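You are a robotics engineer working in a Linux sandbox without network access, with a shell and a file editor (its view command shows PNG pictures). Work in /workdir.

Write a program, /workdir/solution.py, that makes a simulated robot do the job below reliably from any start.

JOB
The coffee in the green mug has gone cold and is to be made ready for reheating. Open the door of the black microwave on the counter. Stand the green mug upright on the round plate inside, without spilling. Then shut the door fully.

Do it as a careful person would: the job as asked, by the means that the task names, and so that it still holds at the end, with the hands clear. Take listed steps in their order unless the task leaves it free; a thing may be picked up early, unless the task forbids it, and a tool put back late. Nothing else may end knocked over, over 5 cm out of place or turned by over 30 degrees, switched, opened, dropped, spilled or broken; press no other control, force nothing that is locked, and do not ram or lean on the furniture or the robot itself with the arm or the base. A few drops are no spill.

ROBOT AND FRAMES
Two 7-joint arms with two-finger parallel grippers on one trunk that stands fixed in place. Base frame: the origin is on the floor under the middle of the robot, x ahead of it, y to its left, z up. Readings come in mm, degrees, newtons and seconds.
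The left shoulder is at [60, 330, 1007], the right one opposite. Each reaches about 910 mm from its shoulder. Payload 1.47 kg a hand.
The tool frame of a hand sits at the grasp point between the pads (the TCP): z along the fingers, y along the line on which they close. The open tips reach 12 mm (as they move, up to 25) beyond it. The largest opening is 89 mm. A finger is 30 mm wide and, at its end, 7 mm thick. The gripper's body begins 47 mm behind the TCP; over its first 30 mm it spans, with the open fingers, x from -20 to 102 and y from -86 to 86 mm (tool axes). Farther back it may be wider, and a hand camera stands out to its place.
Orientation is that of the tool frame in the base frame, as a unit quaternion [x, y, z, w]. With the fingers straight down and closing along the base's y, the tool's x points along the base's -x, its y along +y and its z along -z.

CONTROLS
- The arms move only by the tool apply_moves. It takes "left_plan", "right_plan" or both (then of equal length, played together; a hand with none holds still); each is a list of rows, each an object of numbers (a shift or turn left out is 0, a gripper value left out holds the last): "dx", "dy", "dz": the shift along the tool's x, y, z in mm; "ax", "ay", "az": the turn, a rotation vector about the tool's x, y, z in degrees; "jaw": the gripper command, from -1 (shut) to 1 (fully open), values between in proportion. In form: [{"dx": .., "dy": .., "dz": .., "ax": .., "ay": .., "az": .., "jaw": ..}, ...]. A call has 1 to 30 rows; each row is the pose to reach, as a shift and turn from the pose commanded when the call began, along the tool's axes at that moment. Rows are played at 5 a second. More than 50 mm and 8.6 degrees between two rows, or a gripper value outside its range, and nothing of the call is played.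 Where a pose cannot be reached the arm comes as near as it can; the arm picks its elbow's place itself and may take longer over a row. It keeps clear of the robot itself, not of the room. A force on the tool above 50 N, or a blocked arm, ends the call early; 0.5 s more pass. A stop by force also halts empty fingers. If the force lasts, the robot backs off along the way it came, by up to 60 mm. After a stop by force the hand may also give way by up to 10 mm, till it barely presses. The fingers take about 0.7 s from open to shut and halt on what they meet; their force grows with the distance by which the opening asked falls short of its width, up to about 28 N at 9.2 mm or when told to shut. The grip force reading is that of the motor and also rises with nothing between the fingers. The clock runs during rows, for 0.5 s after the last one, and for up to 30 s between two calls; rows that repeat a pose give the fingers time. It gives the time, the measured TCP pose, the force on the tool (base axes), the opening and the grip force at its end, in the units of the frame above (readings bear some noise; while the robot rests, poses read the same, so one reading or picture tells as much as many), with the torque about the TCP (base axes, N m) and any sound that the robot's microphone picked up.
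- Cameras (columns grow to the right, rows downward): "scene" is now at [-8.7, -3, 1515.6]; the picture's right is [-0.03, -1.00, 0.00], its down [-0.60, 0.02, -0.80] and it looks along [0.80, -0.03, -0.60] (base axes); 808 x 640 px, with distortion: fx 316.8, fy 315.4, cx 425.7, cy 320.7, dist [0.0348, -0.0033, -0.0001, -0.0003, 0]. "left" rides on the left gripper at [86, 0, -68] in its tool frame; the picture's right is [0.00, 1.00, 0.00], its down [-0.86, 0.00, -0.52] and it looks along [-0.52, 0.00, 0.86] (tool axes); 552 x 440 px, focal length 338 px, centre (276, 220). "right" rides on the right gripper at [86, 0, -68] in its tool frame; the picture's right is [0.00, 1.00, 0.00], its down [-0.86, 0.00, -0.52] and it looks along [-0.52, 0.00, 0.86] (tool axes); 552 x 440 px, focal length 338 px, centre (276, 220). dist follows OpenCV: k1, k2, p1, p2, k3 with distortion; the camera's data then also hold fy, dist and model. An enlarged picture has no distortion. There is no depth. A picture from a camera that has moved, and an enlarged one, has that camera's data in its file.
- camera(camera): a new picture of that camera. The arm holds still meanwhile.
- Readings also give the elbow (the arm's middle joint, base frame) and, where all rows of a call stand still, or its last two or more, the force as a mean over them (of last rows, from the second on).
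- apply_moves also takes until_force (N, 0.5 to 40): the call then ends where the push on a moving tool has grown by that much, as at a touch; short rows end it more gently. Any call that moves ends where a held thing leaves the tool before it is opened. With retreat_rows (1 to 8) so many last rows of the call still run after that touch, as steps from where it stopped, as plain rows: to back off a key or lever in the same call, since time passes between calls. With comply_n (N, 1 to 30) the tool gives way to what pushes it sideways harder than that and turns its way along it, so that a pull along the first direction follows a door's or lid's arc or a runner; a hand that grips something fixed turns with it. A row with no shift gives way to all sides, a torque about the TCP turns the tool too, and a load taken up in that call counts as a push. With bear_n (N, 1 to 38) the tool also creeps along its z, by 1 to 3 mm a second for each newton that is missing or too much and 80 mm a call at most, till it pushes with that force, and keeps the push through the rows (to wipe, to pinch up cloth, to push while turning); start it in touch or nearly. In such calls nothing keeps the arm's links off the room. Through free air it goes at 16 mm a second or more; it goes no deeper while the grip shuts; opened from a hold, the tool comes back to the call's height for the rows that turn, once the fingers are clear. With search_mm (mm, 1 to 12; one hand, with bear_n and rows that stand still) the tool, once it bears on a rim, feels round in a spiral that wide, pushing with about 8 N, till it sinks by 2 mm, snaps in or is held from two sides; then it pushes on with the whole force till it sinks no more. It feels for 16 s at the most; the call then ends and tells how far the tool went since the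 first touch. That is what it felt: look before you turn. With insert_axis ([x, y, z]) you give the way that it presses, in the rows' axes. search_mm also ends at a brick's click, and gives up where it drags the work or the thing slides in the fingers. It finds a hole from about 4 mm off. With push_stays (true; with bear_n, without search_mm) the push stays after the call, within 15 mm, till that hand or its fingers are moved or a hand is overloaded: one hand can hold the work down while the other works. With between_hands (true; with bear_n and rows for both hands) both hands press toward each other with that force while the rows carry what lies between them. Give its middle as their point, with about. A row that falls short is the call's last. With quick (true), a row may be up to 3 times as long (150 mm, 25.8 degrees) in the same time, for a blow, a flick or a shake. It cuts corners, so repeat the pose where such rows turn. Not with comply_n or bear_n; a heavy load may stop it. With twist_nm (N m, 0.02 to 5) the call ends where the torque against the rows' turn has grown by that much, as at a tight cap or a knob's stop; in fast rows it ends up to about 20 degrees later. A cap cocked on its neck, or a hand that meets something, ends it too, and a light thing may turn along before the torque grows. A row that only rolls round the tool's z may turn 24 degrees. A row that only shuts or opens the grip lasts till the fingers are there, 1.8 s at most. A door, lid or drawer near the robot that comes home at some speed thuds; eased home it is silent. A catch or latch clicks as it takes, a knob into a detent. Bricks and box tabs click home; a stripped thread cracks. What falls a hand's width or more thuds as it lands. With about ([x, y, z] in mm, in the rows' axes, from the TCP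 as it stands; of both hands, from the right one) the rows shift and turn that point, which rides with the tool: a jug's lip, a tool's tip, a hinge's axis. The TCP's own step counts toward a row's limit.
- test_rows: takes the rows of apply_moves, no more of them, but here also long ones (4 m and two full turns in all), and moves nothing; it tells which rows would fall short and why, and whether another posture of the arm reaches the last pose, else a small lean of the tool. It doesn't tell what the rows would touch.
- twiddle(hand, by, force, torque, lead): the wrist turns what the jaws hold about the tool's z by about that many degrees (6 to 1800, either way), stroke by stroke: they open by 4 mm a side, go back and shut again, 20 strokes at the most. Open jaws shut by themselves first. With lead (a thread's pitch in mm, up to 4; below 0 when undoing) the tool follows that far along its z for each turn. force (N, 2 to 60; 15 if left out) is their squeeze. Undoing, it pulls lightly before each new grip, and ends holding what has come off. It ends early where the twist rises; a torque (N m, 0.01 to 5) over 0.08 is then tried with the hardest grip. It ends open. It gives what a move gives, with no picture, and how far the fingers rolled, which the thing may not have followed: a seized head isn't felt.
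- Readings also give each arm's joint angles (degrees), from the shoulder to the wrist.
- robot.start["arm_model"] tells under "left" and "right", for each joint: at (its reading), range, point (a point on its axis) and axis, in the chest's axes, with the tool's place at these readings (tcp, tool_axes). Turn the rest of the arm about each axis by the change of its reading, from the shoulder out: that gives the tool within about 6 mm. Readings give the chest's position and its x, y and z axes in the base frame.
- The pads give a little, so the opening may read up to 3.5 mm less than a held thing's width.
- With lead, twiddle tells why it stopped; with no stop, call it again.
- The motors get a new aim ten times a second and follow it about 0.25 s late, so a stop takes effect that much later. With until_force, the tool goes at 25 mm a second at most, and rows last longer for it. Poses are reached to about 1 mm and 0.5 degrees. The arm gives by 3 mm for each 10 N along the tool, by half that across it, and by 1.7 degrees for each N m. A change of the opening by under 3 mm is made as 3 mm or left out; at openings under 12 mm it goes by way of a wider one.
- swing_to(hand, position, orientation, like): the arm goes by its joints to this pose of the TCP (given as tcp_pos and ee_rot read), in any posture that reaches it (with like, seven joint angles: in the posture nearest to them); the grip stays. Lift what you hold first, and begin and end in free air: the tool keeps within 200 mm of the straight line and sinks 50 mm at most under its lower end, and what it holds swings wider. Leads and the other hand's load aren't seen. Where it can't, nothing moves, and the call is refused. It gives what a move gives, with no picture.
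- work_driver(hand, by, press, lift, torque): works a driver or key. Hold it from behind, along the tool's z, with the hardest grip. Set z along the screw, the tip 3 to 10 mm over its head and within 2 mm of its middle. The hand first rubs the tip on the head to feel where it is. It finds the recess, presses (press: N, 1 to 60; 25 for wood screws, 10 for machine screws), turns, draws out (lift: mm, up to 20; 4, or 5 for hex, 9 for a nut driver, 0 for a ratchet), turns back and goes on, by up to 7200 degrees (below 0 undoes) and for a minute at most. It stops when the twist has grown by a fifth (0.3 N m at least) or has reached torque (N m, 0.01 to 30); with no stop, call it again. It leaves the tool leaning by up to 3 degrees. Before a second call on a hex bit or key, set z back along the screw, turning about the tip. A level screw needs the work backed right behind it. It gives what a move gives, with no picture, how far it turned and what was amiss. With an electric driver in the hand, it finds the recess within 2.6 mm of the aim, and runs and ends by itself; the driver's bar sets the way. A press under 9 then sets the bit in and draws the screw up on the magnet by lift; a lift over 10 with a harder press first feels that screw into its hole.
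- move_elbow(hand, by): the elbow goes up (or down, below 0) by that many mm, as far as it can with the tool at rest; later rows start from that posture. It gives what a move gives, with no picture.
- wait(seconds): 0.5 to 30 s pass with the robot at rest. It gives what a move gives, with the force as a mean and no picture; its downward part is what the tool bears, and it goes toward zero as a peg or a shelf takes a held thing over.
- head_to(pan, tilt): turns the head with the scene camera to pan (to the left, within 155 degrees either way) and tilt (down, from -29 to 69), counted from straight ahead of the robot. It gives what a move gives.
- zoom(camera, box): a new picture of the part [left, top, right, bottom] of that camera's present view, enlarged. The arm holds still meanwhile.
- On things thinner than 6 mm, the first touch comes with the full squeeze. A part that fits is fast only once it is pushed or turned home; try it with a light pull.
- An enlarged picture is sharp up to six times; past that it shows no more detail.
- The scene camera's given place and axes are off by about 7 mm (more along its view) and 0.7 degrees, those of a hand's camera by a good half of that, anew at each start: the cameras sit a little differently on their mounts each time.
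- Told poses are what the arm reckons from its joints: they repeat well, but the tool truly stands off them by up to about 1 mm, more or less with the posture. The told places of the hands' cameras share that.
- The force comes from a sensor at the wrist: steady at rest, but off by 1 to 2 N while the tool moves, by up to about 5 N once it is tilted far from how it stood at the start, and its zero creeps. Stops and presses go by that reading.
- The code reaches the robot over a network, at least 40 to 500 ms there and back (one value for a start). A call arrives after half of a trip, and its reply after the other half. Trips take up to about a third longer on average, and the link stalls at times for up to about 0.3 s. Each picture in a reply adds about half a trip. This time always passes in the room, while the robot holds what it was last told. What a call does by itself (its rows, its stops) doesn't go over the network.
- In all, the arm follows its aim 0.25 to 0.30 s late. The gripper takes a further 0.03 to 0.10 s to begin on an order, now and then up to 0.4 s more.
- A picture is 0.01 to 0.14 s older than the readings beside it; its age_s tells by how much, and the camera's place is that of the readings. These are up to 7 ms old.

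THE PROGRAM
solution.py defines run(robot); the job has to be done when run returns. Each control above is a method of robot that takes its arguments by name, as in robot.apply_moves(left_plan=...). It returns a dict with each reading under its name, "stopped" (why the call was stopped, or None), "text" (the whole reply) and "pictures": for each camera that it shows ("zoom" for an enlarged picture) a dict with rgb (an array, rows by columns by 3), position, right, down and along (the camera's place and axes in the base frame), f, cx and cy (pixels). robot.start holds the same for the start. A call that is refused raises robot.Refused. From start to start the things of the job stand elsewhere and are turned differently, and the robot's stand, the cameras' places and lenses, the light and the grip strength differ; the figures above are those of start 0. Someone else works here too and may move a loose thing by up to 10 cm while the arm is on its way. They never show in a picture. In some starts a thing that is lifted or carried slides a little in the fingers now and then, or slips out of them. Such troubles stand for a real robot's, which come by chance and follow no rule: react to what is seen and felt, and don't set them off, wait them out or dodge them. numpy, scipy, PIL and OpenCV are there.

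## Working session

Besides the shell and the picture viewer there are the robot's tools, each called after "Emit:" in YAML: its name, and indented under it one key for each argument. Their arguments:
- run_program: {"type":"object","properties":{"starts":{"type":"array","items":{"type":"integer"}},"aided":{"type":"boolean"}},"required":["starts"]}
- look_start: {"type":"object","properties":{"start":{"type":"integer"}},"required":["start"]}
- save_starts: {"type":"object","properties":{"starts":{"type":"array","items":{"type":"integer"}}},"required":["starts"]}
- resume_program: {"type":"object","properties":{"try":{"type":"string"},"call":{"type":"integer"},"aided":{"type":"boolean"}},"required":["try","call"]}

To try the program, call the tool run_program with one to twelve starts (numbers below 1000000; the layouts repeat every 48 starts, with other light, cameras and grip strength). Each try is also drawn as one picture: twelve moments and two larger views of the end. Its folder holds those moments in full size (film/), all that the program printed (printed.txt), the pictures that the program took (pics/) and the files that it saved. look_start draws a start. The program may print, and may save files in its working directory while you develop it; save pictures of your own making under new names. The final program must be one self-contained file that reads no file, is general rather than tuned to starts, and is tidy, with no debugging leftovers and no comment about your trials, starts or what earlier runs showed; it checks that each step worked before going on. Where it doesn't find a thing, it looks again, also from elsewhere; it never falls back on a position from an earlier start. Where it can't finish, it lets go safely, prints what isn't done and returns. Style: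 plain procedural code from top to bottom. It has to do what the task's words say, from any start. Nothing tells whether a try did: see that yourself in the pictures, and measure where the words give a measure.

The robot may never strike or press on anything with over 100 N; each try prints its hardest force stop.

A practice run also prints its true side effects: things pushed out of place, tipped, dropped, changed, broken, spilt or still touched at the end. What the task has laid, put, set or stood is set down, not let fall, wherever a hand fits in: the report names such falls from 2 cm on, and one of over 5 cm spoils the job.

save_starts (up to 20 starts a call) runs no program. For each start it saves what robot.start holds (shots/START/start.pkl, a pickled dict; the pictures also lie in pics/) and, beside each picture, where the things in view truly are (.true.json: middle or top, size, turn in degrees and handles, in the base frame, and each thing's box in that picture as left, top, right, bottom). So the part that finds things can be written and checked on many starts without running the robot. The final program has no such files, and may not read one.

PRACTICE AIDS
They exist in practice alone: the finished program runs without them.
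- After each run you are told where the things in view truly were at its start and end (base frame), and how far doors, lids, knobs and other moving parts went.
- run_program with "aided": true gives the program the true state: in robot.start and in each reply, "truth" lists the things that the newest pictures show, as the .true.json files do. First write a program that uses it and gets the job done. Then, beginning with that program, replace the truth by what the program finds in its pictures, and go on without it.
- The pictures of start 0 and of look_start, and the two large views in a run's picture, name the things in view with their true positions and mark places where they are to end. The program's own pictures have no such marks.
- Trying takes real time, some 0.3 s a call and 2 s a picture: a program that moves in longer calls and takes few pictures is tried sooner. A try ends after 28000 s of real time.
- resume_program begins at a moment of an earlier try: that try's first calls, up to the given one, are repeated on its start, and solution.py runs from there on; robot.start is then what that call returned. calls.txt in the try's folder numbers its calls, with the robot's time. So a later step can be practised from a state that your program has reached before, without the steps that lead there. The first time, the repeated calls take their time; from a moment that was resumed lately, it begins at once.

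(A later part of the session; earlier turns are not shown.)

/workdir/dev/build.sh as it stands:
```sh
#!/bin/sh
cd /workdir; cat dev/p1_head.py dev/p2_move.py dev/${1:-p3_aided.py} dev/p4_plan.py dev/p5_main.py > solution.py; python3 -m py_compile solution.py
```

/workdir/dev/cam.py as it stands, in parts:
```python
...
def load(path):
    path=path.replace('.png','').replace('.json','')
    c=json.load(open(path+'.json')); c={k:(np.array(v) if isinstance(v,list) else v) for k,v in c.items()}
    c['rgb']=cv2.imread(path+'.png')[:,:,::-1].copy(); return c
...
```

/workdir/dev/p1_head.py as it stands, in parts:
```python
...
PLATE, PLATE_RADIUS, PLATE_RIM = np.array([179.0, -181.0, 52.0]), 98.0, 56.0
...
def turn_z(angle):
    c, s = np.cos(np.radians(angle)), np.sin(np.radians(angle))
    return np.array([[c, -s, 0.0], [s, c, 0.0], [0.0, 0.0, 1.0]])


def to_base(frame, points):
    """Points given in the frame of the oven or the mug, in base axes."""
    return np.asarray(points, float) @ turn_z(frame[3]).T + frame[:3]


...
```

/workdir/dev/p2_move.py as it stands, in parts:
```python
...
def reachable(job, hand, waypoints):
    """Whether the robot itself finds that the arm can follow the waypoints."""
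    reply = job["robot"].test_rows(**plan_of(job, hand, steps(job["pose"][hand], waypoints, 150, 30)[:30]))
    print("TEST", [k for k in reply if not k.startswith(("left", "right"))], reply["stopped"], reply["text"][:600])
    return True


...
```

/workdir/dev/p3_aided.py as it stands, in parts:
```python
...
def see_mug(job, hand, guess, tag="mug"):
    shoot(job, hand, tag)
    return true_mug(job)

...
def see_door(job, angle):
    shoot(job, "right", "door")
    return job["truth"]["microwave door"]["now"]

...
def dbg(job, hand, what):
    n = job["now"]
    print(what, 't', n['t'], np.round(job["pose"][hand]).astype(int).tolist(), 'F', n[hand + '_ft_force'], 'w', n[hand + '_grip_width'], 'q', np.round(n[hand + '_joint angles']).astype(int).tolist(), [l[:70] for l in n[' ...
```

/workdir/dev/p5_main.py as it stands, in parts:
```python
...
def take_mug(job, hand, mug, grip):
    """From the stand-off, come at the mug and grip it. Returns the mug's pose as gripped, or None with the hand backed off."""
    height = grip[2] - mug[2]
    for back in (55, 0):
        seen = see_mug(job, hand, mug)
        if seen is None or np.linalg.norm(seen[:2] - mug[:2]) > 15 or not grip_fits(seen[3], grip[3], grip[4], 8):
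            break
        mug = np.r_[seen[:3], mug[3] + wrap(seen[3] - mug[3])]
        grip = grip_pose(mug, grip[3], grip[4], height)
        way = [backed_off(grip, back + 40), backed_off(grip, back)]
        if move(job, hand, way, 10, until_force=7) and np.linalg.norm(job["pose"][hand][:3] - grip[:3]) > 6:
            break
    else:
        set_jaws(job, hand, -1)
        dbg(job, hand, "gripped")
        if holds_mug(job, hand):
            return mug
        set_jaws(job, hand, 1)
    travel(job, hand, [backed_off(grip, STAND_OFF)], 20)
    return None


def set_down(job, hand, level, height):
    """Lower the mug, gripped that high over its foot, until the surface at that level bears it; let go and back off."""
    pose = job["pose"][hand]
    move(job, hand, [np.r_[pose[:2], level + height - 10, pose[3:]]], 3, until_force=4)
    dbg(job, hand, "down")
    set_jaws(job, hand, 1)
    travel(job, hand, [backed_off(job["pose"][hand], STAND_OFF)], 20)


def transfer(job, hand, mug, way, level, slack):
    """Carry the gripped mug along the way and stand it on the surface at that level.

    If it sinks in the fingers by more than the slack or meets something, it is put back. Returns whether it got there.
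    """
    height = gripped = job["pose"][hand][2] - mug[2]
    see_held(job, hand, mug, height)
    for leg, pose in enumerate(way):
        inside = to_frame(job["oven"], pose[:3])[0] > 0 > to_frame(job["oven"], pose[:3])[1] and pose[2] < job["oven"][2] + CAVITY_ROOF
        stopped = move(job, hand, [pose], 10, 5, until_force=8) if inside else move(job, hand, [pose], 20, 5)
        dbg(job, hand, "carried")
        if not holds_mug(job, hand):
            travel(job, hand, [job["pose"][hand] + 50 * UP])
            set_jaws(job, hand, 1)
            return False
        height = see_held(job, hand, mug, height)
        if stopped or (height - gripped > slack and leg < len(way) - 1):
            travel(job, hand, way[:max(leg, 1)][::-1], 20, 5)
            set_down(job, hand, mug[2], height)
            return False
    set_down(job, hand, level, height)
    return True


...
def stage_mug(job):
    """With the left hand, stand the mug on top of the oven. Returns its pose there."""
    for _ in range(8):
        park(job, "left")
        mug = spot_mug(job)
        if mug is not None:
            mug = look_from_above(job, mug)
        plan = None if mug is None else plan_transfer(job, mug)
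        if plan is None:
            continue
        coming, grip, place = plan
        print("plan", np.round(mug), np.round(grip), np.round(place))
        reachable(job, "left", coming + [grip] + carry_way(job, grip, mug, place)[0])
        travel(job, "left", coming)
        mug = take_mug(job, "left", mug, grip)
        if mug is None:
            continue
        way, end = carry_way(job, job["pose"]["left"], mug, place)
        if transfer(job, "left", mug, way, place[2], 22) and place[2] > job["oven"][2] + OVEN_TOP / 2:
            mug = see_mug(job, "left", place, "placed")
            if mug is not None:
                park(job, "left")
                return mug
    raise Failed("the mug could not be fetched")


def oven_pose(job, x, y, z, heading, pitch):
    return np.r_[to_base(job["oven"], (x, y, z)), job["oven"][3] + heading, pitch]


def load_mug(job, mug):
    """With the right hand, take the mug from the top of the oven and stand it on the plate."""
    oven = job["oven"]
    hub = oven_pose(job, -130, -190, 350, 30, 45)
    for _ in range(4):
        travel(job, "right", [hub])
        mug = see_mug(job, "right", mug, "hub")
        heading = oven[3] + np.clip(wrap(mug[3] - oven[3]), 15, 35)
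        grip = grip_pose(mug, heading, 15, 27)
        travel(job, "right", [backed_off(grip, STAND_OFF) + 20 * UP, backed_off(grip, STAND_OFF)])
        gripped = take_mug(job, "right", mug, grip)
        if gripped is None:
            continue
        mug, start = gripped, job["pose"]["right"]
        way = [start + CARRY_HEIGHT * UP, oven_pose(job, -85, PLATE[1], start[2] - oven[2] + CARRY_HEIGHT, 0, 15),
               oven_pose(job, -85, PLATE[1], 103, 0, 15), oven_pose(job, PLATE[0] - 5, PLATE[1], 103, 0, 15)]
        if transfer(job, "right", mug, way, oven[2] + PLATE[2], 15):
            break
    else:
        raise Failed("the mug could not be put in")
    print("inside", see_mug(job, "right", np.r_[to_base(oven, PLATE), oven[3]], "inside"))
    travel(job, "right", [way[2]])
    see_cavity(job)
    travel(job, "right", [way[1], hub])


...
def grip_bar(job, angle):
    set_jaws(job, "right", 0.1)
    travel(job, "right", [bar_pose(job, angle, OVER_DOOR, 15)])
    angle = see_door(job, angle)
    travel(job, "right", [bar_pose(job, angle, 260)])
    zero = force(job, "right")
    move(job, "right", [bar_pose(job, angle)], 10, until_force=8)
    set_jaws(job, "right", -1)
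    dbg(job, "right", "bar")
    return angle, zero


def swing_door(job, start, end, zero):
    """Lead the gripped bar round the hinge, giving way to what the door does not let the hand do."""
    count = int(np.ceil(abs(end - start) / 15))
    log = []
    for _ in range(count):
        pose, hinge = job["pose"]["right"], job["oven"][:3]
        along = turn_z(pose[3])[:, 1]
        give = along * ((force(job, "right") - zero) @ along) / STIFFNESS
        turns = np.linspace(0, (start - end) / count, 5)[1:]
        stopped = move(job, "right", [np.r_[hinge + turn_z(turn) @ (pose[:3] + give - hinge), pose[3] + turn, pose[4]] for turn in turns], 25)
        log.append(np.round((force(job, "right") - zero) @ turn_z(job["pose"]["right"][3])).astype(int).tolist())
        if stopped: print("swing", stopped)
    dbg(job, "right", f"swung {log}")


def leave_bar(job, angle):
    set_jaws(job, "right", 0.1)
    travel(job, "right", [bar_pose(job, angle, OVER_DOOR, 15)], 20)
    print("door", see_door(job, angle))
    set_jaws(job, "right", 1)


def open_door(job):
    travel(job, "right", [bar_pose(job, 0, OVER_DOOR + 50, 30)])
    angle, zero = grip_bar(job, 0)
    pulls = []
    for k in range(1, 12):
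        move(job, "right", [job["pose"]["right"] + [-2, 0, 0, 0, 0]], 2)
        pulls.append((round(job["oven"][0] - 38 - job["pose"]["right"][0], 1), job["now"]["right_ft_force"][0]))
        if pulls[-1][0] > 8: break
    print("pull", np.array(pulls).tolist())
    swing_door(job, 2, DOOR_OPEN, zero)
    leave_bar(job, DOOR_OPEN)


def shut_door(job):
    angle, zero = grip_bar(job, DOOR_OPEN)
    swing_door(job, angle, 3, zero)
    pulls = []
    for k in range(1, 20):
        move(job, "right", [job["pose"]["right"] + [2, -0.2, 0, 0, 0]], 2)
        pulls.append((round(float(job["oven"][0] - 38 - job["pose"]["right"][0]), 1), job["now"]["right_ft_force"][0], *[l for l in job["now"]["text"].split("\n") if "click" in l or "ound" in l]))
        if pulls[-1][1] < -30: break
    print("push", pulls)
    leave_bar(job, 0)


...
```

View /tmp/m.png

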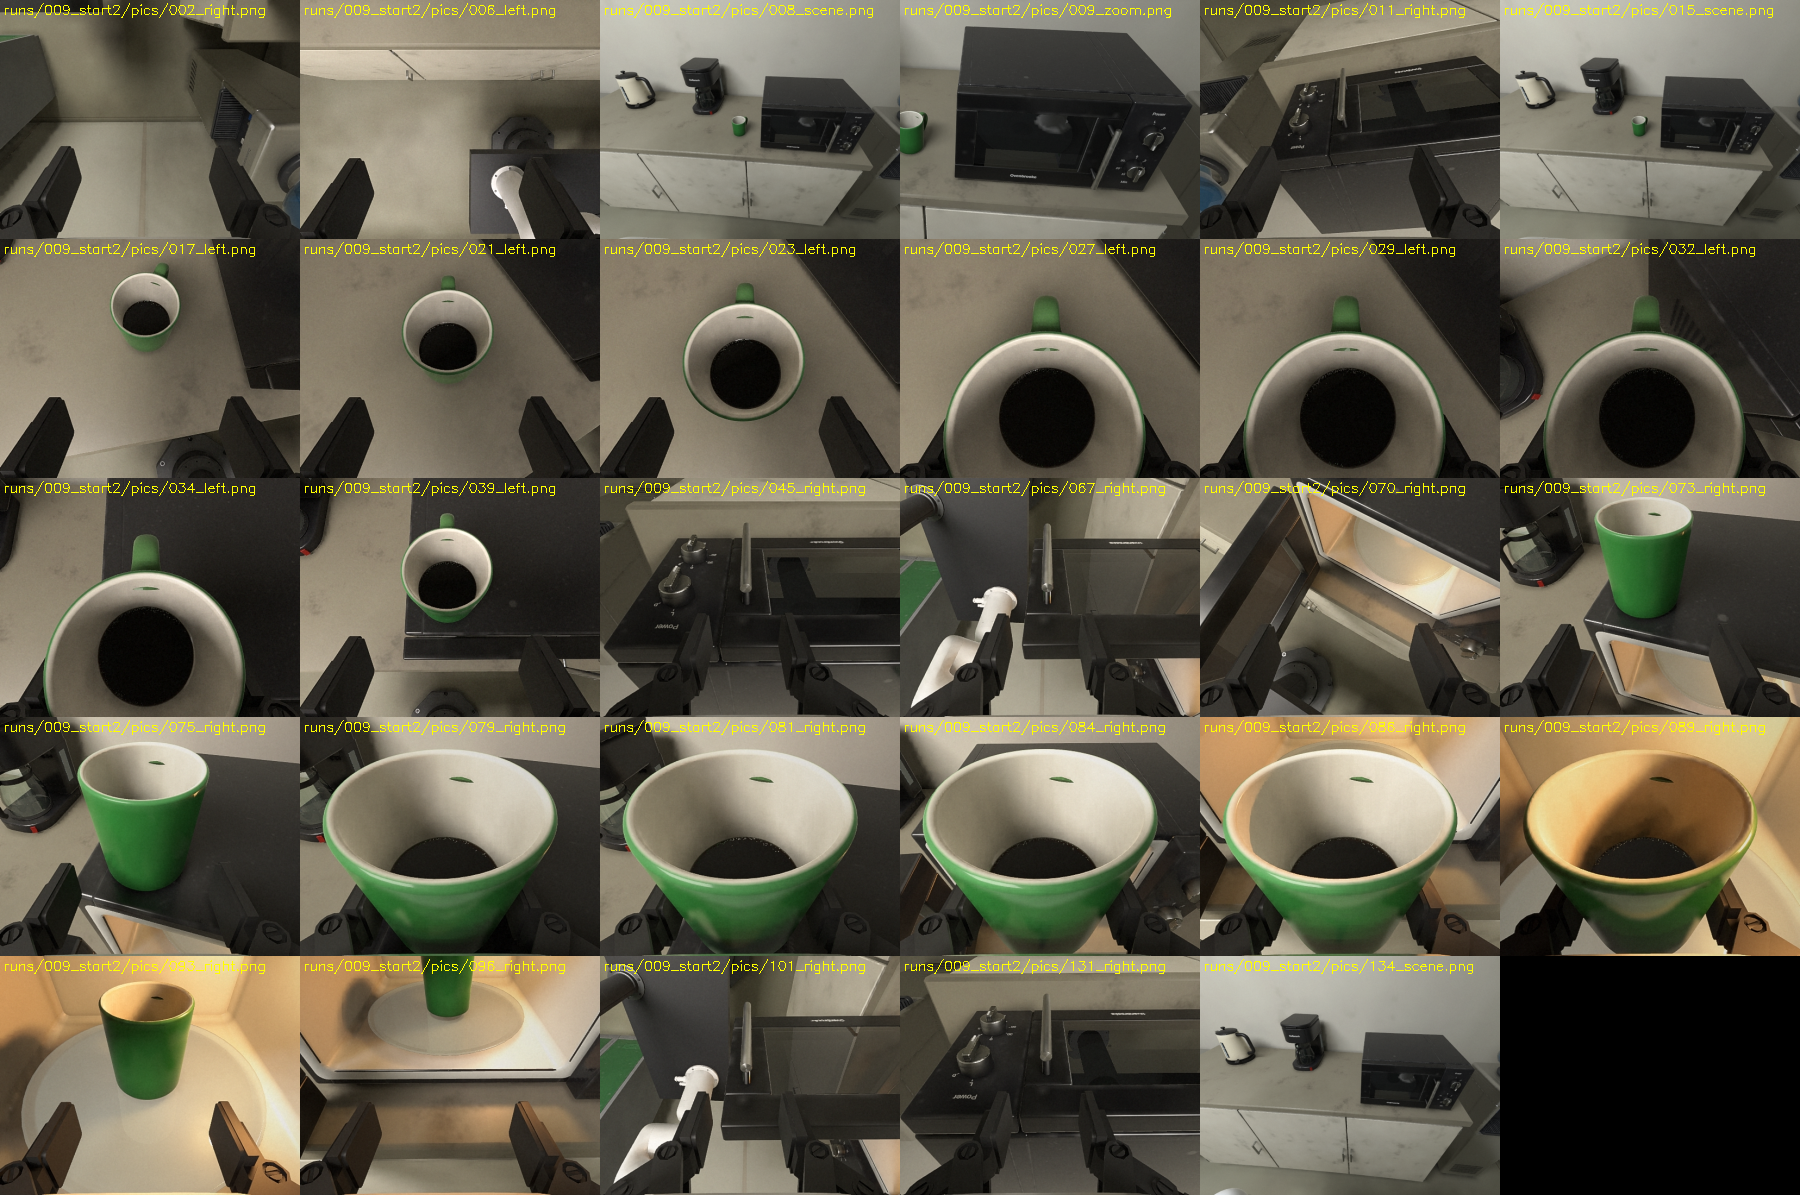

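```bash
cd /workdir; python3 - <<'E'
p='/workdir/dev/p5_main.py'; s=open(p).read()
s=s.replace('hub = oven_pose(job, -130, -190, 350, 30, 45)','hub = oven_pose(job, -90, -160, 370, 25, 15)')
s=s.replace('''print("pull", np.array(pulls).tolist())''','print("pull", max(p[1] for p in pulls))')
s=s.replace('''    print("push", pulls)''','''    print("push", min(p[1] for p in pulls if p[0] > 2), [p for p in pulls if len(p) > 2], pulls[-1])''')
s=s.replace('        dbg(job, hand, "carried")\n','        if stopped: dbg(job, hand, "carried")\n').replace('        dbg(job, hand, "gripped")\n','').replace('    dbg(job, hand, "down")\n','').replace('    dbg(job, "right", "bar")\n','')
s=s.replace('    dbg(job, "right", f"swung {log}")','    print("swung", np.abs(log).max(axis=0))')
s=s.replace('print("door", see_door(job, angle))','see_door(job, angle)').replace('print("inside", see_mug(job, "right", np.r_[to_base(oven, PLATE), oven[3]], "inside"))','see_mug(job, "right", np.r_[to_base(oven, PLATE), oven[3]], "inside")')
s=s.replace('print("plan", np.round(mug), np.round(grip), np.round(place))','print("plan", np.round(grip[3:]), np.round(place))')
s=s.replace('''    set_down(job, hand, level, height)
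    return True''','''    if height - gripped > 2: print("sag", hand, round(height - gripped))
    set_down(job, hand, level, height)
    return True''')
open(p,'w').write(s)
p='/workdir/dev/p2_move.py'; s=open(p).read()
s=s.replace('''    print("TEST", [k for k in reply if not k.startswith(("left", "right"))], reply["stopped"], reply["text"][:600])''','''    if "every row is in reach" not in reply["text"]: print("TEST", reply["text"][:600])''')
open(p,'w').write(s)
E
dev/build.sh
```

```text
(no output)
```

Emit:
run_program:
  starts: [48,49,52,53,55,56,64,76,85,89,90,95]
  aided: true

```text
start 48: the program crashed; ended at 144 s after 88 calls; force stops 0; side effects: green mug tipped; spilled 99 ml or g; green mug was dropped, not set down; something was spilt; picture: runs/010_start48/film.png
truly, at the start (base frame, mm): microwave door middle [648.0, -194.0, 1041.0], turned to 0.0 degrees (shut 0.0, open 100.0); mug middle [809.0, 298.0, 947.0], turned -2.0 degrees; microwave power dial middle [620.0, -424.0, 1094.0], turned to 180.0 degrees (shut 0.0, open 180.0); microwave timer dial middle [620.0, -424.0, 997.0], turned to 0.0 degrees (shut 0.0, open 300.0)
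truly, at the end (base frame, mm): microwave door middle [463.0, -48.0, 1041.0], turned to 86.1 degrees (shut 0.0, open 100.0); mug middle [-29.0, -1230.0, 31.0], turned -80.0 degrees; microwave plate top [813.0, -203.0, 952.0], turned -90.0 degrees; microwave power dial middle [620.0, -424.0, 1094.0], turned to 180.0 degrees (shut 0.0, open 180.0); microwave timer dial middle [620.0, -424.0, 997.0], turned to 0.0 degrees (shut 0.0, open 300.0); microwave turntable middle [813.0, -203.0, 948.0], turned to 0.0 degrees (shut 0.0, open 90.0)
truly, parts that move: microwave door turns from 0 (shut) to 100 (open) degrees: 0 at the start, 0 to 86.1 on the way, 86.1 at the end; microwave power dial turns from 0 (shut) to 180 (open) degrees: 180 at the start, 180 to 180 on the way, 180 at the end; microwave timer dial turns from 0 (shut) to 300 (open) degrees: 0 at the start, 0 to 0 on the way, 0 at the end; coffee machine lid turns from 0 (shut) to 100 (open) degrees: -0 at the start, -0 to -0 on the way, -0 at the end; coffee machine switch turns from -7 (shut) to 7 (open) degrees: -7 at the start, -7 to -7 on the way, -7 at the end; microwave turntable turns from 0 (shut) to 90 (open) degrees: 0 at the start, 0 to 0 on the way, 0 at the end
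plan [-2. 25.] [ 716.  -77. 1170.    0.]
sag left 3
pull 19.7
swung [2 4 3]
carried t 138.8 [578, -179, 1238, 3, 15] F [-1.7, 2.7, -1.4] w 0.0 q [-28, -30, 40, 135, 2, -6, 18] ['heard: thud, thud', 'stopped in row 9 (right hand): the held thing left the tool; the comma']
Traceback (most recent call last):
  File "solution.py", line 621, in run
    load_mug(job, mug)
    ~~~~~~~~^^^^^^^^^^
  File "solution.py", line 523, in load_mug
    heading = oven[3] + np.clip(wrap(mug[3] - oven[3]), 15, 35)
                                     ~~~^^^
TypeError: 'NoneType' object is not subscriptable

start 49: the program ran to its end; ended at 77 s after 55 calls; force stops 0; side effects: none; picture: runs/010_start49/film.png
truly, at the start (base frame, mm): microwave door middle [698.0, -144.0, 1041.0], turned to 0.0 degrees (shut 0.0, open 100.0); mug middle [772.0, 402.0, 947.0], turned 105.0 degrees; microwave power dial middle [670.0, -374.0, 1094.0], turned to 180.0 degrees (shut 0.0, open 180.0)
truly, at the end (base frame, mm): microwave door middle [581.0, -110.0, 1041.0], turned to 41.4 degrees (shut 0.0, open 100.0); mug middle [797.0, -57.0, 1217.0], turned 22.0 degrees; microwave power dial middle [670.0, -374.0, 1094.0], turned to 180.0 degrees (shut 0.0, open 180.0); microwave timer dial middle [670.0, -374.0, 997.0], turned to 0.0 degrees (shut 0.0, open 300.0); microwave turntable middle [863.0, -153.0, 948.0], turned to 0.0 degrees (shut 0.0, open 90.0)
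truly, parts that move: microwave door turns from 0 (shut) to 100 (open) degrees: 0 at the start, 0 to 41.4 on the way, 41.4 at the end; microwave power dial turns from 0 (shut) to 180 (open) degrees: 180 at the start, 180 to 180 on the way, 180 at the end; microwave timer dial turns from 0 (shut) to 300 (open) degrees: 0 at the start, 0 to 0 on the way, 0 at the end; coffee machine switch turns from -7 (shut) to 7 (open) degrees: -7 at the start, -7 to -7 on the way, -7 at the end; coffee machine lid turns from 0 (shut) to 100 (open) degrees: -0 at the start, -0 to -0 on the way, -0 at the end; microwave turntable turns from 0 (shut) to 90 (open) degrees: 0 at the start, 0 to 0 on the way, 0 at the end
plan [60. 18.] [ 779.  -62. 1170.   15.]
sag left 5
pull 21.7
swing the arm fell short
swing the arm fell short
swing the arm fell short
swung [1 3 1]
fail t 77.2 [446, -185, 1105, 141, 100] F [-0.2, -0.3, 0.1] w 48.9 q [-126, -101, 16, 103, 85, 154, 175] []
fail t 77.2 [300, 540, 1272, 0, 65] F [0.2, 0.1, 0.0] w 88.9 q [-27, -36, -15, 103, 7, 92, -40] []
Not done: the right hand did not get through (the arm fell short)

start 52: the program ran to its end; ended at 82 s after 54 calls; force stops 0; side effects: none; picture: runs/010_start52/film.png
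truly, at the start (base frame, mm): microwave door middle [548.0, -44.0, 1041.0], turned to 0.0 degrees (shut 0.0, open 100.0); mug middle [674.0, 430.0, 947.0], turned 1.0 degrees; microwave power dial middle [520.0, -273.0, 1094.0], turned to 180.0 degrees (shut 0.0, open 180.0); microwave timer dial middle [520.0, -273.0, 997.0], turned to 0.0 degrees (shut 0.0, open 300.0)
truly, at the end (base frame, mm): microwave door middle [364.0, 102.0, 1041.0], turned to 86.0 degrees (shut 0.0, open 100.0); mug middle [647.0, 43.0, 1217.0], turned 15.0 degrees
truly, parts that move: microwave door turns from 0 (shut) to 100 (open) degrees: 0 at the start, 0 to 86 on the way, 86 at the end; microwave power dial turns from 0 (shut) to 180 (open) degrees: 180 at the start, 180 to 180 on the way, 180 at the end; microwave timer dial turns from 0 (shut) to 300 (open) degrees: 0 at the start, 0 to 0 on the way, 0 at the end; coffee machine switch turns from -7 (shut) to 7 (open) degrees: -7 at the start, -7 to -7 on the way, -7 at the end; coffee machine lid turns from 0 (shut) to 100 (open) degrees: -0 at the start, -0 to -0 on the way, -0 at the end; microwave turntable turns from 0 (shut) to 90 (open) degrees: 0 at the start, 0 to 0 on the way, 0 at the end
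plan [ 1. 35.] [ 629.   38. 1170.   15.]
pull 15.7
swung [2 4 3]
fail t 81.5 [214, 156, 1193, 94, 100] F [0.3, 0.7, -0.6] w 48.9 q [68, 39, 27, 21, -23, 131, -17] []
fail t 81.5 [298, 539, 1269, 0, 65] F [-0.3, 0.8, -0.7] w 88.8 q [45, -62, -29, 101, -38, 107, 4] []
Not done: the right hand did not get through (the arm fell short)

start 53: the program ran to its end; ended at 58 s after 42 calls; force stops 0; side effects: green mug tipped; spilled 98 ml or g; green mug was dropped, not set down; something was spilt; mug was let fall 21 cm into its place; picture: runs/010_start53/film.png
truly, at the start (base frame, mm): microwave door middle [698.0, -144.0, 1041.0], turned to 0.0 degrees (shut 0.0, open 100.0); mug middle [823.0, 94.0, 947.0], turned -41.0 degrees
truly, at the end (base frame, mm): 
truly, parts that move: microwave door turns from 0 (shut) to 100 (open) degrees: 0 at the start, 0 to 0 on the way, 0 at the end; microwave power dial turns from 0 (shut) to 180 (open) degrees: 180 at the start, 180 to 180 on the way, 180 at the end; microwave timer dial turns from 0 (shut) to 300 (open) degrees: 0 at the start, 0 to 0 on the way, 0 at the end; microwave turntable turns from 0 (shut) to 90 (open) degrees: 0 at the start, 0 to 0 on the way, 0 at the end; coffee machine switch turns from -7 (shut) to 7 (open) degrees: -7 at the start, -7 to -7 on the way, -7 at the end; coffee machine lid turns from 0 (shut) to 100 (open) degrees: -0 at the start, -0 to -0 on the way, -0 at the end
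plan [-41.  25.] [ 766.  -27. 1170.  -15.]
carried t 40.2 [803, 121, 1244, -41, 25] F [-3.9, -1.7, 1.8] w 0.0 q [-23, 37, 55, 66, -1, 29, -33] ['heard: thud', 'stopped in row 13 (left hand): the held thing left the tool; the comma']
fail t 57.7 [300, -540, 1270, 90, 90] F [0.2, -0.3, -0.2] w 88.8 q [40, -32, -43, 80, -25, 122, -102] []
fail t 57.7 [301, 540, 1270, 0, 65] F [-1.2, -0.6, 1.4] w 88.8 q [-71, -34, 7, 102, 26, 99, -58] []
Not done: the mug could not be fetched

start 55: the program ran to its end; ended at 183 s after 114 calls; force stops 0; side effects: none; picture: runs/010_start55/film.png
truly, at the start (base frame, mm): microwave door middle [548.0, -94.0, 1041.0], turned to 0.0 degrees (shut 0.0, open 100.0); mug middle [567.0, 179.0, 947.0], turned 55.0 degrees; microwave power dial middle [520.0, -323.0, 1094.0], turned to 180.0 degrees (shut 0.0, open 180.0); microwave timer dial middle [520.0, -323.0, 997.0], turned to 0.0 degrees (shut 0.0, open 300.0); microwave turntable middle [713.0, -102.0, 948.0], turned to 0.0 degrees (shut 0.0, open 90.0)
truly, at the end (base frame, mm): microwave door middle [548.0, -94.0, 1041.0], turned to 0.0 degrees (shut 0.0, open 100.0); mug middle [732.0, -103.0, 999.0], turned 0.0 degrees; microwave plate top [713.0, -102.0, 952.0], turned -90.0 degrees; microwave power dial middle [520.0, -323.0, 1094.0], turned to 180.0 degrees (shut 0.0, open 180.0); microwave timer dial middle [520.0, -323.0, 997.0], turned to 0.0 degrees (shut 0.0, open 300.0)
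truly, parts that move: microwave door turns from 0 (shut) to 100 (open) degrees: 0 at the start, 0 to 86.1 on the way, 0 at the end; microwave power dial turns from 0 (shut) to 180 (open) degrees: 180 at the start, 180 to 180 on the way, 180 at the end; microwave timer dial turns from 0 (shut) to 300 (open) degrees: 0 at the start, 0 to 0 on the way, 0 at the end; microwave turntable turns from 0 (shut) to 90 (open) degrees: 0 at the start, 0 to 0 on the way, -0 at the end; coffee machine switch turns from -7 (shut) to 7 (open) degrees: -7 at the start, -7 to -7 on the way, -7 at the end
plan [10. 18.] [ 629.  -12. 1170.   15.]
pull 20.1
swung [1 4 0]
sag right 7
swung [1 1 3]
push -22.6 [(1.8, -20.2, 'heard: click')] (-1.8, -33.1)

start 56: the program ran to its end; ended at 185 s after 114 calls; force stops 0; side effects: none; picture: runs/010_start56/film.png
truly, at the start (base frame, mm): microwave door middle [548.0, -44.0, 1041.0], turned to 0.0 degrees (shut 0.0, open 100.0); mug middle [532.0, 209.0, 947.0], turned -127.0 degrees; microwave power dial middle [520.0, -274.0, 1094.0], turned to 180.0 degrees (shut 0.0, open 180.0); microwave timer dial middle [520.0, -274.0, 997.0], turned to 0.0 degrees (shut 0.0, open 300.0); microwave turntable middle [713.0, -53.0, 948.0], turned to 0.0 degrees (shut 0.0, open 90.0)
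truly, at the end (base frame, mm): microwave door middle [548.0, -44.0, 1041.0], turned to 0.0 degrees (shut 0.0, open 100.0); mug middle [731.0, -52.0, 999.0], turned 0.0 degrees; microwave power dial middle [520.0, -274.0, 1094.0], turned to 180.0 degrees (shut 0.0, open 180.0); microwave timer dial middle [520.0, -274.0, 997.0], turned to 0.0 degrees (shut 0.0, open 300.0)
truly, parts that move: microwave door turns from 0 (shut) to 100 (open) degrees: 0 at the start, 0 to 86.1 on the way, 0 at the end; microwave power dial turns from 0 (shut) to 180 (open) degrees: 180 at the start, 180 to 180 on the way, 180 at the end; microwave timer dial turns from 0 (shut) to 300 (open) degrees: 0 at the start, 0 to 0 on the way, 0 at the end; microwave turntable turns from 0 (shut) to 90 (open) degrees: 0 at the start, 0 to 0 on the way, 0 at the end; coffee machine switch turns from -7 (shut) to 7 (open) degrees: -7 at the start, -7 to -7 on the way, -7 at the end
plan [-115.   18.] [ 629.   38. 1170.   15.]
sag left 4
pull 19.2
swung [1 3 3]
sag right 6
swung [1 3 2]
push -16.2 [(3.1, -13.4, 'heard: click')] (-0.5, -33.9)

start 64: the program ran to its end; ended at 53 s after 34 calls; force stops 0; side effects: none; picture: runs/010_start64/film.png
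truly, at the start (base frame, mm): microwave door middle [598.0, -44.0, 1041.0], turned to 0.0 degrees (shut 0.0, open 100.0); mug middle [579.0, 634.0, 947.0], turned -110.0 degrees; microwave power dial middle [570.0, -274.0, 1094.0], turned to 180.0 degrees (shut 0.0, open 180.0); microwave timer dial middle [570.0, -274.0, 997.0], turned to 0.0 degrees (shut 0.0, open 300.0)
truly, at the end (base frame, mm): microwave door middle [598.0, -44.0, 1041.0], turned to 0.0 degrees (shut 0.0, open 100.0); mug middle [627.0, 315.0, 947.0], turned 28.0 degrees; coffee machine switch middle [865.0, 492.0, 918.0], turned to -7.0 degrees (shut -7.0, open 7.0); coffee jug middle [922.0, 550.0, 1006.0], turned 180.0 degrees; microwave power dial middle [570.0, -274.0, 1094.0], turned to 180.0 degrees (shut 0.0, open 180.0); coffee machine lid middle [988.0, 550.0, 1206.0], turned to -0.0 degrees (shut 0.0, open 100.0); microwave turntable middle [763.0, -53.0, 948.0], turned to 0.0 degrees (shut 0.0, open 90.0); coffee machine middle [982.0, 550.0, 1047.0], turned -90.0 degrees
truly, parts that move: microwave door turns from 0 (shut) to 100 (open) degrees: 0 at the start, 0 to 0 on the way, 0 at the end; microwave power dial turns from 0 (shut) to 180 (open) degrees: 180 at the start, 180 to 180 on the way, 180 at the end; microwave timer dial turns from 0 (shut) to 300 (open) degrees: 0 at the start, 0 to 0 on the way, 0 at the end; coffee machine switch turns from -7 (shut) to 7 (open) degrees: -7 at the start, -7 to -7 on the way, -7 at the end; coffee machine lid turns from 0 (shut) to 100 (open) degrees: -0 at the start, -0 to -0 on the way, -0 at the end; microwave turntable turns from 0 (shut) to 90 (open) degrees: 0 at the start, 0 to 0 on the way, 0 at the end
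plan [94. 70.] [ 614.  308.  900. -330.]
sag left 6
fail t 53.2 [301, -541, 1270, 90, 90] F [-0.1, 0.1, 0.0] w 88.8 q [-159, -53, 36, 76, 48, 141, 175] []
fail t 53.2 [633, 337, 1098, -126, 70] F [-0.9, -0.4, -0.1] w 88.8 q [-5, 51, -16, 19, 30, 124, -128] []
Not done: the left hand did not get through (the arm fell short)

start 76: the program ran to its end; ended at 218 s after 113 calls; force stops 0; side effects: none; picture: runs/010_start76/film.png
truly, at the start (base frame, mm): microwave door middle [548.0, -94.0, 1041.0], turned to 0.0 degrees (shut 0.0, open 100.0); mug middle [567.0, 145.0, 947.0], turned -152.0 degrees; microwave power dial middle [520.0, -324.0, 1094.0], turned to 180.0 degrees (shut 0.0, open 180.0); microwave timer dial middle [520.0, -324.0, 997.0], turned to 0.0 degrees (shut 0.0, open 300.0)
truly, at the end (base frame, mm): microwave door middle [548.0, -94.0, 1041.0], turned to 0.0 degrees (shut 0.0, open 100.0); mug middle [729.0, -113.0, 999.0], turned -35.0 degrees; microwave plate top [713.0, -103.0, 952.0], turned -90.0 degrees; microwave power dial middle [520.0, -324.0, 1094.0], turned to 180.0 degrees (shut 0.0, open 180.0); microwave timer dial middle [520.0, -324.0, 997.0], turned to 0.0 degrees (shut 0.0, open 300.0)
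truly, parts that move: microwave door turns from 0 (shut) to 100 (open) degrees: 0 at the start, 0 to 86 on the way, 0 at the end; microwave power dial turns from 0 (shut) to 180 (open) degrees: 180 at the start, 180 to 180 on the way, 180 at the end; microwave timer dial turns from 0 (shut) to 300 (open) degrees: 0 at the start, 0 to 0 on the way, 0 at the end; microwave turntable turns from 0 (shut) to 90 (open) degrees: 0 at the start, 0 to 0.1 on the way, 0.1 at the end; coffee machine switch turns from -7 (shut) to 7 (open) degrees: -7 at the start, -7 to -7 on the way, -7 at the end
plan [-107.   18.] [ 629.  -12. 1170.  -15.]
sag left 12
pull 21.1
swung [2 5 3]
swung [1 3 3]
push -17.0 [(2.0, -13.7, 'heard: click')] (-1.1, -33.1)

start 85: the program ran to its end; ended at 59 s after 34 calls; force stops 0; side effects: none; picture: runs/010_start85/film.png
truly, at the start (base frame, mm): microwave door middle [598.0, -94.0, 1041.0], turned to 0.0 degrees (shut 0.0, open 100.0); mug middle [593.0, 146.0, 947.0], turned 122.0 degrees; microwave power dial middle [570.0, -324.0, 1094.0], turned to 180.0 degrees (shut 0.0, open 180.0); microwave timer dial middle [570.0, -324.0, 997.0], turned to 0.0 degrees (shut 0.0, open 300.0)
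truly, at the end (base frame, mm): microwave door middle [598.0, -94.0, 1041.0], turned to 0.0 degrees (shut 0.0, open 100.0); mug middle [630.0, 288.0, 947.0], turned -29.0 degrees; microwave plate top [763.0, -103.0, 952.0], turned -90.0 degrees; microwave power dial middle [570.0, -324.0, 1094.0], turned to 180.0 degrees (shut 0.0, open 180.0); microwave turntable middle [763.0, -103.0, 948.0], turned to 0.0 degrees (shut 0.0, open 90.0); coffee jug middle [922.0, 500.0, 1006.0], turned 180.0 degrees; microwave timer dial middle [570.0, -324.0, 997.0], turned to 0.0 degrees (shut 0.0, open 300.0)
truly, parts that move: microwave door turns from 0 (shut) to 100 (open) degrees: 0 at the start, 0 to 0 on the way, 0 at the end; microwave power dial turns from 0 (shut) to 180 (open) degrees: 180 at the start, 180 to 180 on the way, 180 at the end; microwave timer dial turns from 0 (shut) to 300 (open) degrees: 0 at the start, 0 to 0 on the way, 0 at the end; microwave turntable turns from 0 (shut) to 90 (open) degrees: 0 at the start, 0 to 0 on the way, 0 at the end; coffee machine switch turns from -7 (shut) to 7 (open) degrees: -7 at the start, -7 to -7 on the way, -7 at the end
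plan [-103.   55.] [614. 298. 900. 330.]
fail t 58.5 [298, -538, 1270, 90, 90] F [0.3, -0.2, 0.1] w 88.8 q [45, -35, -43, 80, -28, 124, -99] []
fail t 58.5 [629, 242, 1089, 105, 55] F [-0.6, 0.5, 0.5] w 88.8 q [22, 53, 3, 22, -35, 124, 114] []
Not done: the left hand did not get through (the arm fell short)

start 89: the program ran to its end; ended at 93 s after 58 calls; force stops 0; side effects: none; picture: runs/010_start89/film.png
truly, at the start (base frame, mm): microwave door middle [648.0, -94.0, 1041.0], turned to 0.0 degrees (shut 0.0, open 100.0); mug middle [666.0, 215.0, 947.0], turned -114.0 degrees; microwave power dial middle [620.0, -324.0, 1094.0], turned to 180.0 degrees (shut 0.0, open 180.0); microwave timer dial middle [620.0, -324.0, 997.0], turned to 0.0 degrees (shut 0.0, open 300.0)
truly, at the end (base frame, mm): microwave door middle [463.0, 52.0, 1041.0], turned to 86.2 degrees (shut 0.0, open 100.0); mug middle [734.0, 20.0, 1217.0], turned -14.0 degrees
truly, parts that move: microwave door turns from 0 (shut) to 100 (open) degrees: 0 at the start, 0 to 86.2 on the way, 86.2 at the end; microwave power dial turns from 0 (shut) to 180 (open) degrees: 180 at the start, 180 to 180 on the way, 180 at the end; microwave timer dial turns from 0 (shut) to 300 (open) degrees: 0 at the start, 0 to 0 on the way, 0 at the end; coffee machine switch turns from -7 (shut) to 7 (open) degrees: -7 at the start, -7 to -7 on the way, -7 at the end; microwave turntable turns from 0 (shut) to 90 (open) degrees: 0 at the start, 0 to 0 on the way, 0 at the end
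plan [-79.  25.] [ 716.   23. 1170.  -15.]
pull 21.5
swung [1 4 4]
fail t 93.2 [335, 92, 1214, 88, 92] F [-0.7, 0.1, 0.3] w 88.8 q [54, 47, -35, -4, 35, 138, -32] []
fail t 93.2 [300, 539, 1270, 0, 65] F [0.1, -0.1, -0.1] w 88.8 q [106, 34, -172, 102, 28, 100, -59] []
Not done: the right hand did not get through (the arm fell short)

start 90: the program ran to its end; ended at 52 s after 42 calls; force stops 0; side effects: green mug broken; spilled 100 ml or g; green mug was dropped, not set down; something was spilt; picture: runs/010_start90/film.png
truly, at the start (base frame, mm): microwave door middle [648.0, -94.0, 1041.0], turned to 0.0 degrees (shut 0.0, open 100.0); mug middle [699.0, 138.0, 947.0], turned 9.0 degrees; microwave plate top [813.0, -102.0, 952.0], turned -90.0 degrees; microwave power dial middle [620.0, -323.0, 1094.0], turned to 180.0 degrees (shut 0.0, open 180.0); microwave timer dial middle [620.0, -323.0, 997.0], turned to 0.0 degrees (shut 0.0, open 300.0)
truly, at the end (base frame, mm): microwave door middle [648.0, -94.0, 1041.0], turned to 0.0 degrees (shut 0.0, open 100.0); mug middle [5692.0, -78961.0, -60025.0], turned 178.0 degrees; microwave power dial middle [620.0, -323.0, 1094.0], turned to 180.0 degrees (shut 0.0, open 180.0)
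truly, parts that move: microwave door turns from 0 (shut) to 100 (open) degrees: 0 at the start, 0 to 0 on the way, 0 at the end; microwave power dial turns from 0 (shut) to 180 (open) degrees: 180 at the start, 180 to 180 on the way, 180 at the end; microwave timer dial turns from 0 (shut) to 300 (open) degrees: 0 at the start, 0 to 0 on the way, 0 at the end; microwave turntable turns from 0 (shut) to 90 (open) degrees: 0 at the start, 0 to 0 on the way, 0 at the end; coffee machine switch turns from -7 (shut) to 7 (open) degrees: -7 at the start, -7 to -7 on the way, -7 at the end
plan [-36.  25.] [ 729.  -12. 1170.   15.]
carried t 37.8 [675, 157, 1158, -36, 25] F [-0.2, 0.1, 0.2] w 0.0 q [105, -17, -83, 115, 41, 7, -62] ['heard: thud', 'stopped in row 8 (left hand): the held thing left the tool; the comman']
fail t 51.8 [301, -538, 1270, 90, 90] F [-0.2, 0.2, 0.0] w 88.7 q [41, -32, -43, 80, -26, 123, -102] []
fail t 51.8 [300, 541, 1270, 0, 65] F [0.1, -0.1, 0.3] w 88.7 q [18, -49, -30, 103, -19, 95, -15] []
Not done: the mug could not be fetched

start 95: the program ran to its end; ended at 50 s after 34 calls; force stops 0; side effects: none; picture: runs/010_start95/film.png
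truly, at the start (base frame, mm): microwave door middle [598.0, -144.0, 1041.0], turned to 0.0 degrees (shut 0.0, open 100.0); mug middle [621.0, 330.0, 947.0], turned -179.0 degrees; microwave power dial middle [570.0, -374.0, 1094.0], turned to 180.0 degrees (shut 0.0, open 180.0); microwave timer dial middle [570.0, -374.0, 997.0], turned to 0.0 degrees (shut 0.0, open 300.0); microwave turntable middle [763.0, -153.0, 948.0], turned to 0.0 degrees (shut 0.0, open 90.0)
truly, at the end (base frame, mm): microwave door middle [598.0, -144.0, 1041.0], turned to 0.0 degrees (shut 0.0, open 100.0); mug middle [630.0, 299.0, 947.0], turned 30.0 degrees; coffee machine switch middle [865.0, 392.0, 918.0], turned to -7.0 degrees (shut -7.0, open 7.0); coffee jug middle [922.0, 450.0, 1006.0], turned 180.0 degrees; microwave power dial middle [570.0, -374.0, 1094.0], turned to 180.0 degrees (shut 0.0, open 180.0); coffee machine lid middle [988.0, 450.0, 1206.0], turned to -0.0 degrees (shut 0.0, open 100.0); coffee machine middle [982.0, 450.0, 1047.0], turned -90.0 degrees; microwave timer dial middle [570.0, -374.0, 997.0], turned to 0.0 degrees (shut 0.0, open 300.0)
truly, parts that move: microwave door turns from 0 (shut) to 100 (open) degrees: 0 at the start, 0 to 0 on the way, 0 at the end; microwave power dial turns from 0 (shut) to 180 (open) degrees: 180 at the start, 180 to 180 on the way, 180 at the end; microwave timer dial turns from 0 (shut) to 300 (open) degrees: 0 at the start, 0 to 0 on the way, 0 at the end; microwave turntable turns from 0 (shut) to 90 (open) degrees: 0 at the start, 0 to 0 on the way, 0 at the end; coffee machine switch turns from -7 (shut) to 7 (open) degrees: -7 at the start, -7 to -7 on the way, -7 at the end; coffee machine lid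 turns from 0 (shut) to 100 (open) degrees: -0 at the start, -0 to -0 on the way, -0 at the end
plan [25. 70.] [ 614.  288.  900. -330.]
fail t 50.3 [299, -540, 1270, 90, 90] F [-0.2, 0.5, 0.2] w 88.8 q [54, -40, -42, 79, -34, 128, -93] []
fail t 50.3 [633, 316, 1103, -126, 70] F [-0.4, 0.6, -1.5] w 88.8 q [-10, 49, 16, 22, 5, 121, -121] []
Not done: the left hand did not get through (the arm fell short)
```

```bash
cd /workdir; cat > dev/held.py <<'E'
import sys,pickle,numpy as np
exec(open('dev/p1_head.py').read())
np.set_printoptions(precision=1,suppress=True,linewidth=170)
for r in sys.argv[1:]:
    print(r)
    for l in pickle.load(open(r+'/log.pkl','rb')):
        if l['tag']!='held': continue
        m=l['truth'].get('mug'); h=l['camera']; p=l['pose'][h]; a=np.radians(m['yaw'])
        c=np.array([m['centre'][0]-19*np.cos(a),m['centre'][1]-19*np.sin(a),m['foot_top_z'][0]])
        print('  ',h,l['now']['t'],p,'mug rel',(c-p[:3])@turn_z(p[3]),'tilt',m['tilt'],'w',l['now'][h+'_grip_width'],'gf',l['now'][h+'_grip_force'])
E
python3 dev/held.py runs/010_start{48,53,90,49,55,56,76}
```

```text
runs/010_start48
   left 39.1 [783.9 298.8 965.5  -2.   25. ] mug rel [  6.2  -0.6 -65.5] tilt 0 w 77.2 gf 28.0
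   left 41.0 [ 783.8  299.  1004.9   -2.    25. ] mug rel [  7.3  -0.8 -65.9] tilt 0 w 77.2 gf 28.2
   left 45.3 [ 784.7  299.3 1275.8   -1.8   24.9] mug rel [  6.3  -0.4 -65.8] tilt 0 w 77.2 gf 27.3
   left 50.8 [ 710.2  -77.  1275.2   -0.    25.2] mug rel [  5.8  -1.  -68.2] tilt 0 w 77.2 gf 28.2
   right 112.7 [ 711.6  -79.8 1197.1   14.7   15.2] mug rel [  4.8   0.9 -27.1] tilt 0 w 77.2 gf 27.6
   right 115.0 [ 710.6  -79.8 1238.8   14.7   14.7] mug rel [ -2.5   0.5 -68.8] tilt 0 w 78.9 gf 28.0
   right 133.8 [ 705.2  -80.9 1196.9   15.1   14.8] mug rel [  5.1   0.3 -26.9] tilt 0 w 77.2 gf 27.5
   right 135.7 [ 706.   -81.  1236.3   15.1   15. ] mug rel [  5.3   0.3 -28.3] tilt 1 w 77.2 gf 28.2
runs/010_start53
   left 35.3 [803.6 110.2 964.7 -41.   25.1] mug rel [  6.9  -0.3 -64.7] tilt 0 w 76.9 gf 28.3
   left 36.7 [ 803.1  110.2 1004.5  -40.6   25.3] mug rel [  6.7   0.8 -64.5] tilt 0 w 76.9 gf 28.2
runs/010_start90
   left 34.3 [675.2 138.6 964.9 -36.   25.2] mug rel [  6.2   0.1 -64.9] tilt 0 w 78.5 gf 27.7
   left 35.4 [ 675.4  138.1 1003.9  -36.2   25.4] mug rel [  6.3  -0.4 -64.9] tilt 0 w 78.5 gf 27.7
runs/010_start49
   left 32.2 [773.9 379.1 958.1  60.4  18.2] mug rel [  6.4  -2.1 -58.1] tilt 0 w 78.5 gf 26.0
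   left 33.3 [773.8 379.4 997.8  60.3  18.5] mug rel [  6.2  -2.3 -58.8] tilt 1 w 78.5 gf 25.9
   left 36.8 [ 774.8  377.8 1266.4   60.5   18.2] mug rel [  6.2  -1.2 -57.4] tilt 0 w 78.5 gf 25.5
   left 42.1 [ 772.2  -59.5 1268.3  -29.8   18.1] mug rel [  7.4  -0.7 -63.3] tilt 1 w 76.7 gf 22.8
runs/010_start55
   left 37.0 [550.7 162.8 957.9  10.2  17.9] mug rel [  6.2  -1.5 -57.9] tilt 0 w 78.5 gf 28.0
   left 38.6 [550.8 162.3 997.2  10.2  18.1] mug rel [  6.2  -1.  -58.2] tilt 0 w 78.5 gf 27.8
   left 42.5 [ 549.6  166.8 1268.1   10.    17.6] mug rel [  5.5  -0.3 -58.1] tilt 0 w 78.5 gf 28.0
   left 45.5 [ 624.6  -10.  1268.2  -29.8   17.8] mug rel [  4.8   1.7 -59.2] tilt 0 w 78.5 gf 27.8
   right 102.6 [ 625.   -12.9 1196.8   17.9   15.2] mug rel [  5.3   0.4 -26.8] tilt 0 w 75.6 gf 27.4
   right 104.1 [ 625.3  -12.8 1235.7   17.9   15.5] mug rel [  5.    0.4 -26.7] tilt 0 w 75.6 gf 28.0
   right 107.2 [ 448.6 -103.9 1236.1    0.2   14.7] mug rel [  5.4   0.9 -34.1] tilt 0 w 75.6 gf 28.1
   right 110.7 [ 449.6 -103.9 1003.4    0.3   15.1] mug rel [  5.4  -0.1 -34.4] tilt 1 w 75.6 gf 28.0
   right 122.2 [ 708.4 -103.9 1004.     0.1   15. ] mug rel [  4.6   0.9 -34. ] tilt 1 w 75.6 gf 27.8
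runs/010_start56
   left 37.6 [ 544.9  228.6  957.8 -115.1   17.7] mug rel [  3.7   0.1 -57.8] tilt 0 w 78.4 gf 27.2
   left 39.0 [ 545.   228.7  998.3 -115.1   17.8] mug rel [  3.9   0.1 -58.3] tilt 0 w 78.4 gf 27.5
   left 42.8 [ 544.1  228.6 1267.9 -115.1   17.9] mug rel [  3.8  -0.1 -58.9] tilt 0 w 78.4 gf 28.0
   left 49.6 [ 624.7   35.9 1268.    27.    17.7] mug rel [  3.8   0.2 -62. ] tilt 1 w 78.4 gf 27.7
   right 107.1 [ 622.4   36.1 1197.1   18.7   15. ] mug rel [  4.9   0.1 -27.1] tilt 0 w 75.6 gf 28.1
   right 108.5 [ 622.4   36.5 1237.3   18.6   14.8] mug rel [  4.8  -0.2 -27.3] tilt 0 w 75.6 gf 28.0
   right 111.4 [ 449.9  -54.9 1236.5    0.2   15. ] mug rel [  5.1   0.9 -26.5] tilt 0 w 75.6 gf 27.2
   right 115.0 [ 448.6  -52.9 1003.     0.    15. ] mug rel [  5.4  -0.1 -32. ] tilt 1 w 75.6 gf 27.8
   right 126.4 [ 708.3  -53.2 1003.6    0.    15. ] mug rel [  4.7   0.2 -32.6] tilt 1 w 75.6 gf 27.7
runs/010_start76
   left 42.6 [ 585.6  159.3  957.7 -106.8   18. ] mug rel [  5.2   0.5 -57.7] tilt 0 w 78.0 gf 27.7
   left 44.7 [ 585.2  159.   997.5 -106.7   18.2] mug rel [  4.8   0.8 -58.5] tilt 0 w 78.0 gf 27.5
   left 49.3 [ 586.   173.9 1267.5 -106.9   17.9] mug rel [  5.7   0.2 -60.5] tilt 1 w 76.8 gf 24.5
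   left 56.6 [ 625.4  -13.8 1268.2   30.3   18.2] mug rel [  4.7   0.3 -70.2] tilt 0 w 77.3 gf 25.4
   right 123.9 [ 624.   -11.9 1196.6   14.7   15.1] mug rel [  5.5   0.3 -26.6] tilt 0 w 77.3 gf 28.0
   right 126.1 [ 624.1  -11.6 1235.8   14.8   15. ] mug rel [  5.6   1.  -26.8] tilt 1 w 77.3 gf 27.5
   right 129.9 [ 449.  -103.3 1237.5    0.1   15. ] mug rel [  5.4   1.2 -26.5] tilt 0 w 77.3 gf 28.1
   right 134.0 [ 448.7 -102.9 1002.2    0.2   15. ] mug rel [  5.9   1.1 -26.2] tilt 0 w 77.3 gf 28.1
   right 146.0 [ 708.  -102.6 1002.6    0.2   15.1] mug rel [  6.6   0.7 -26.6] tilt 0 w 77.3 gf 28.2
```

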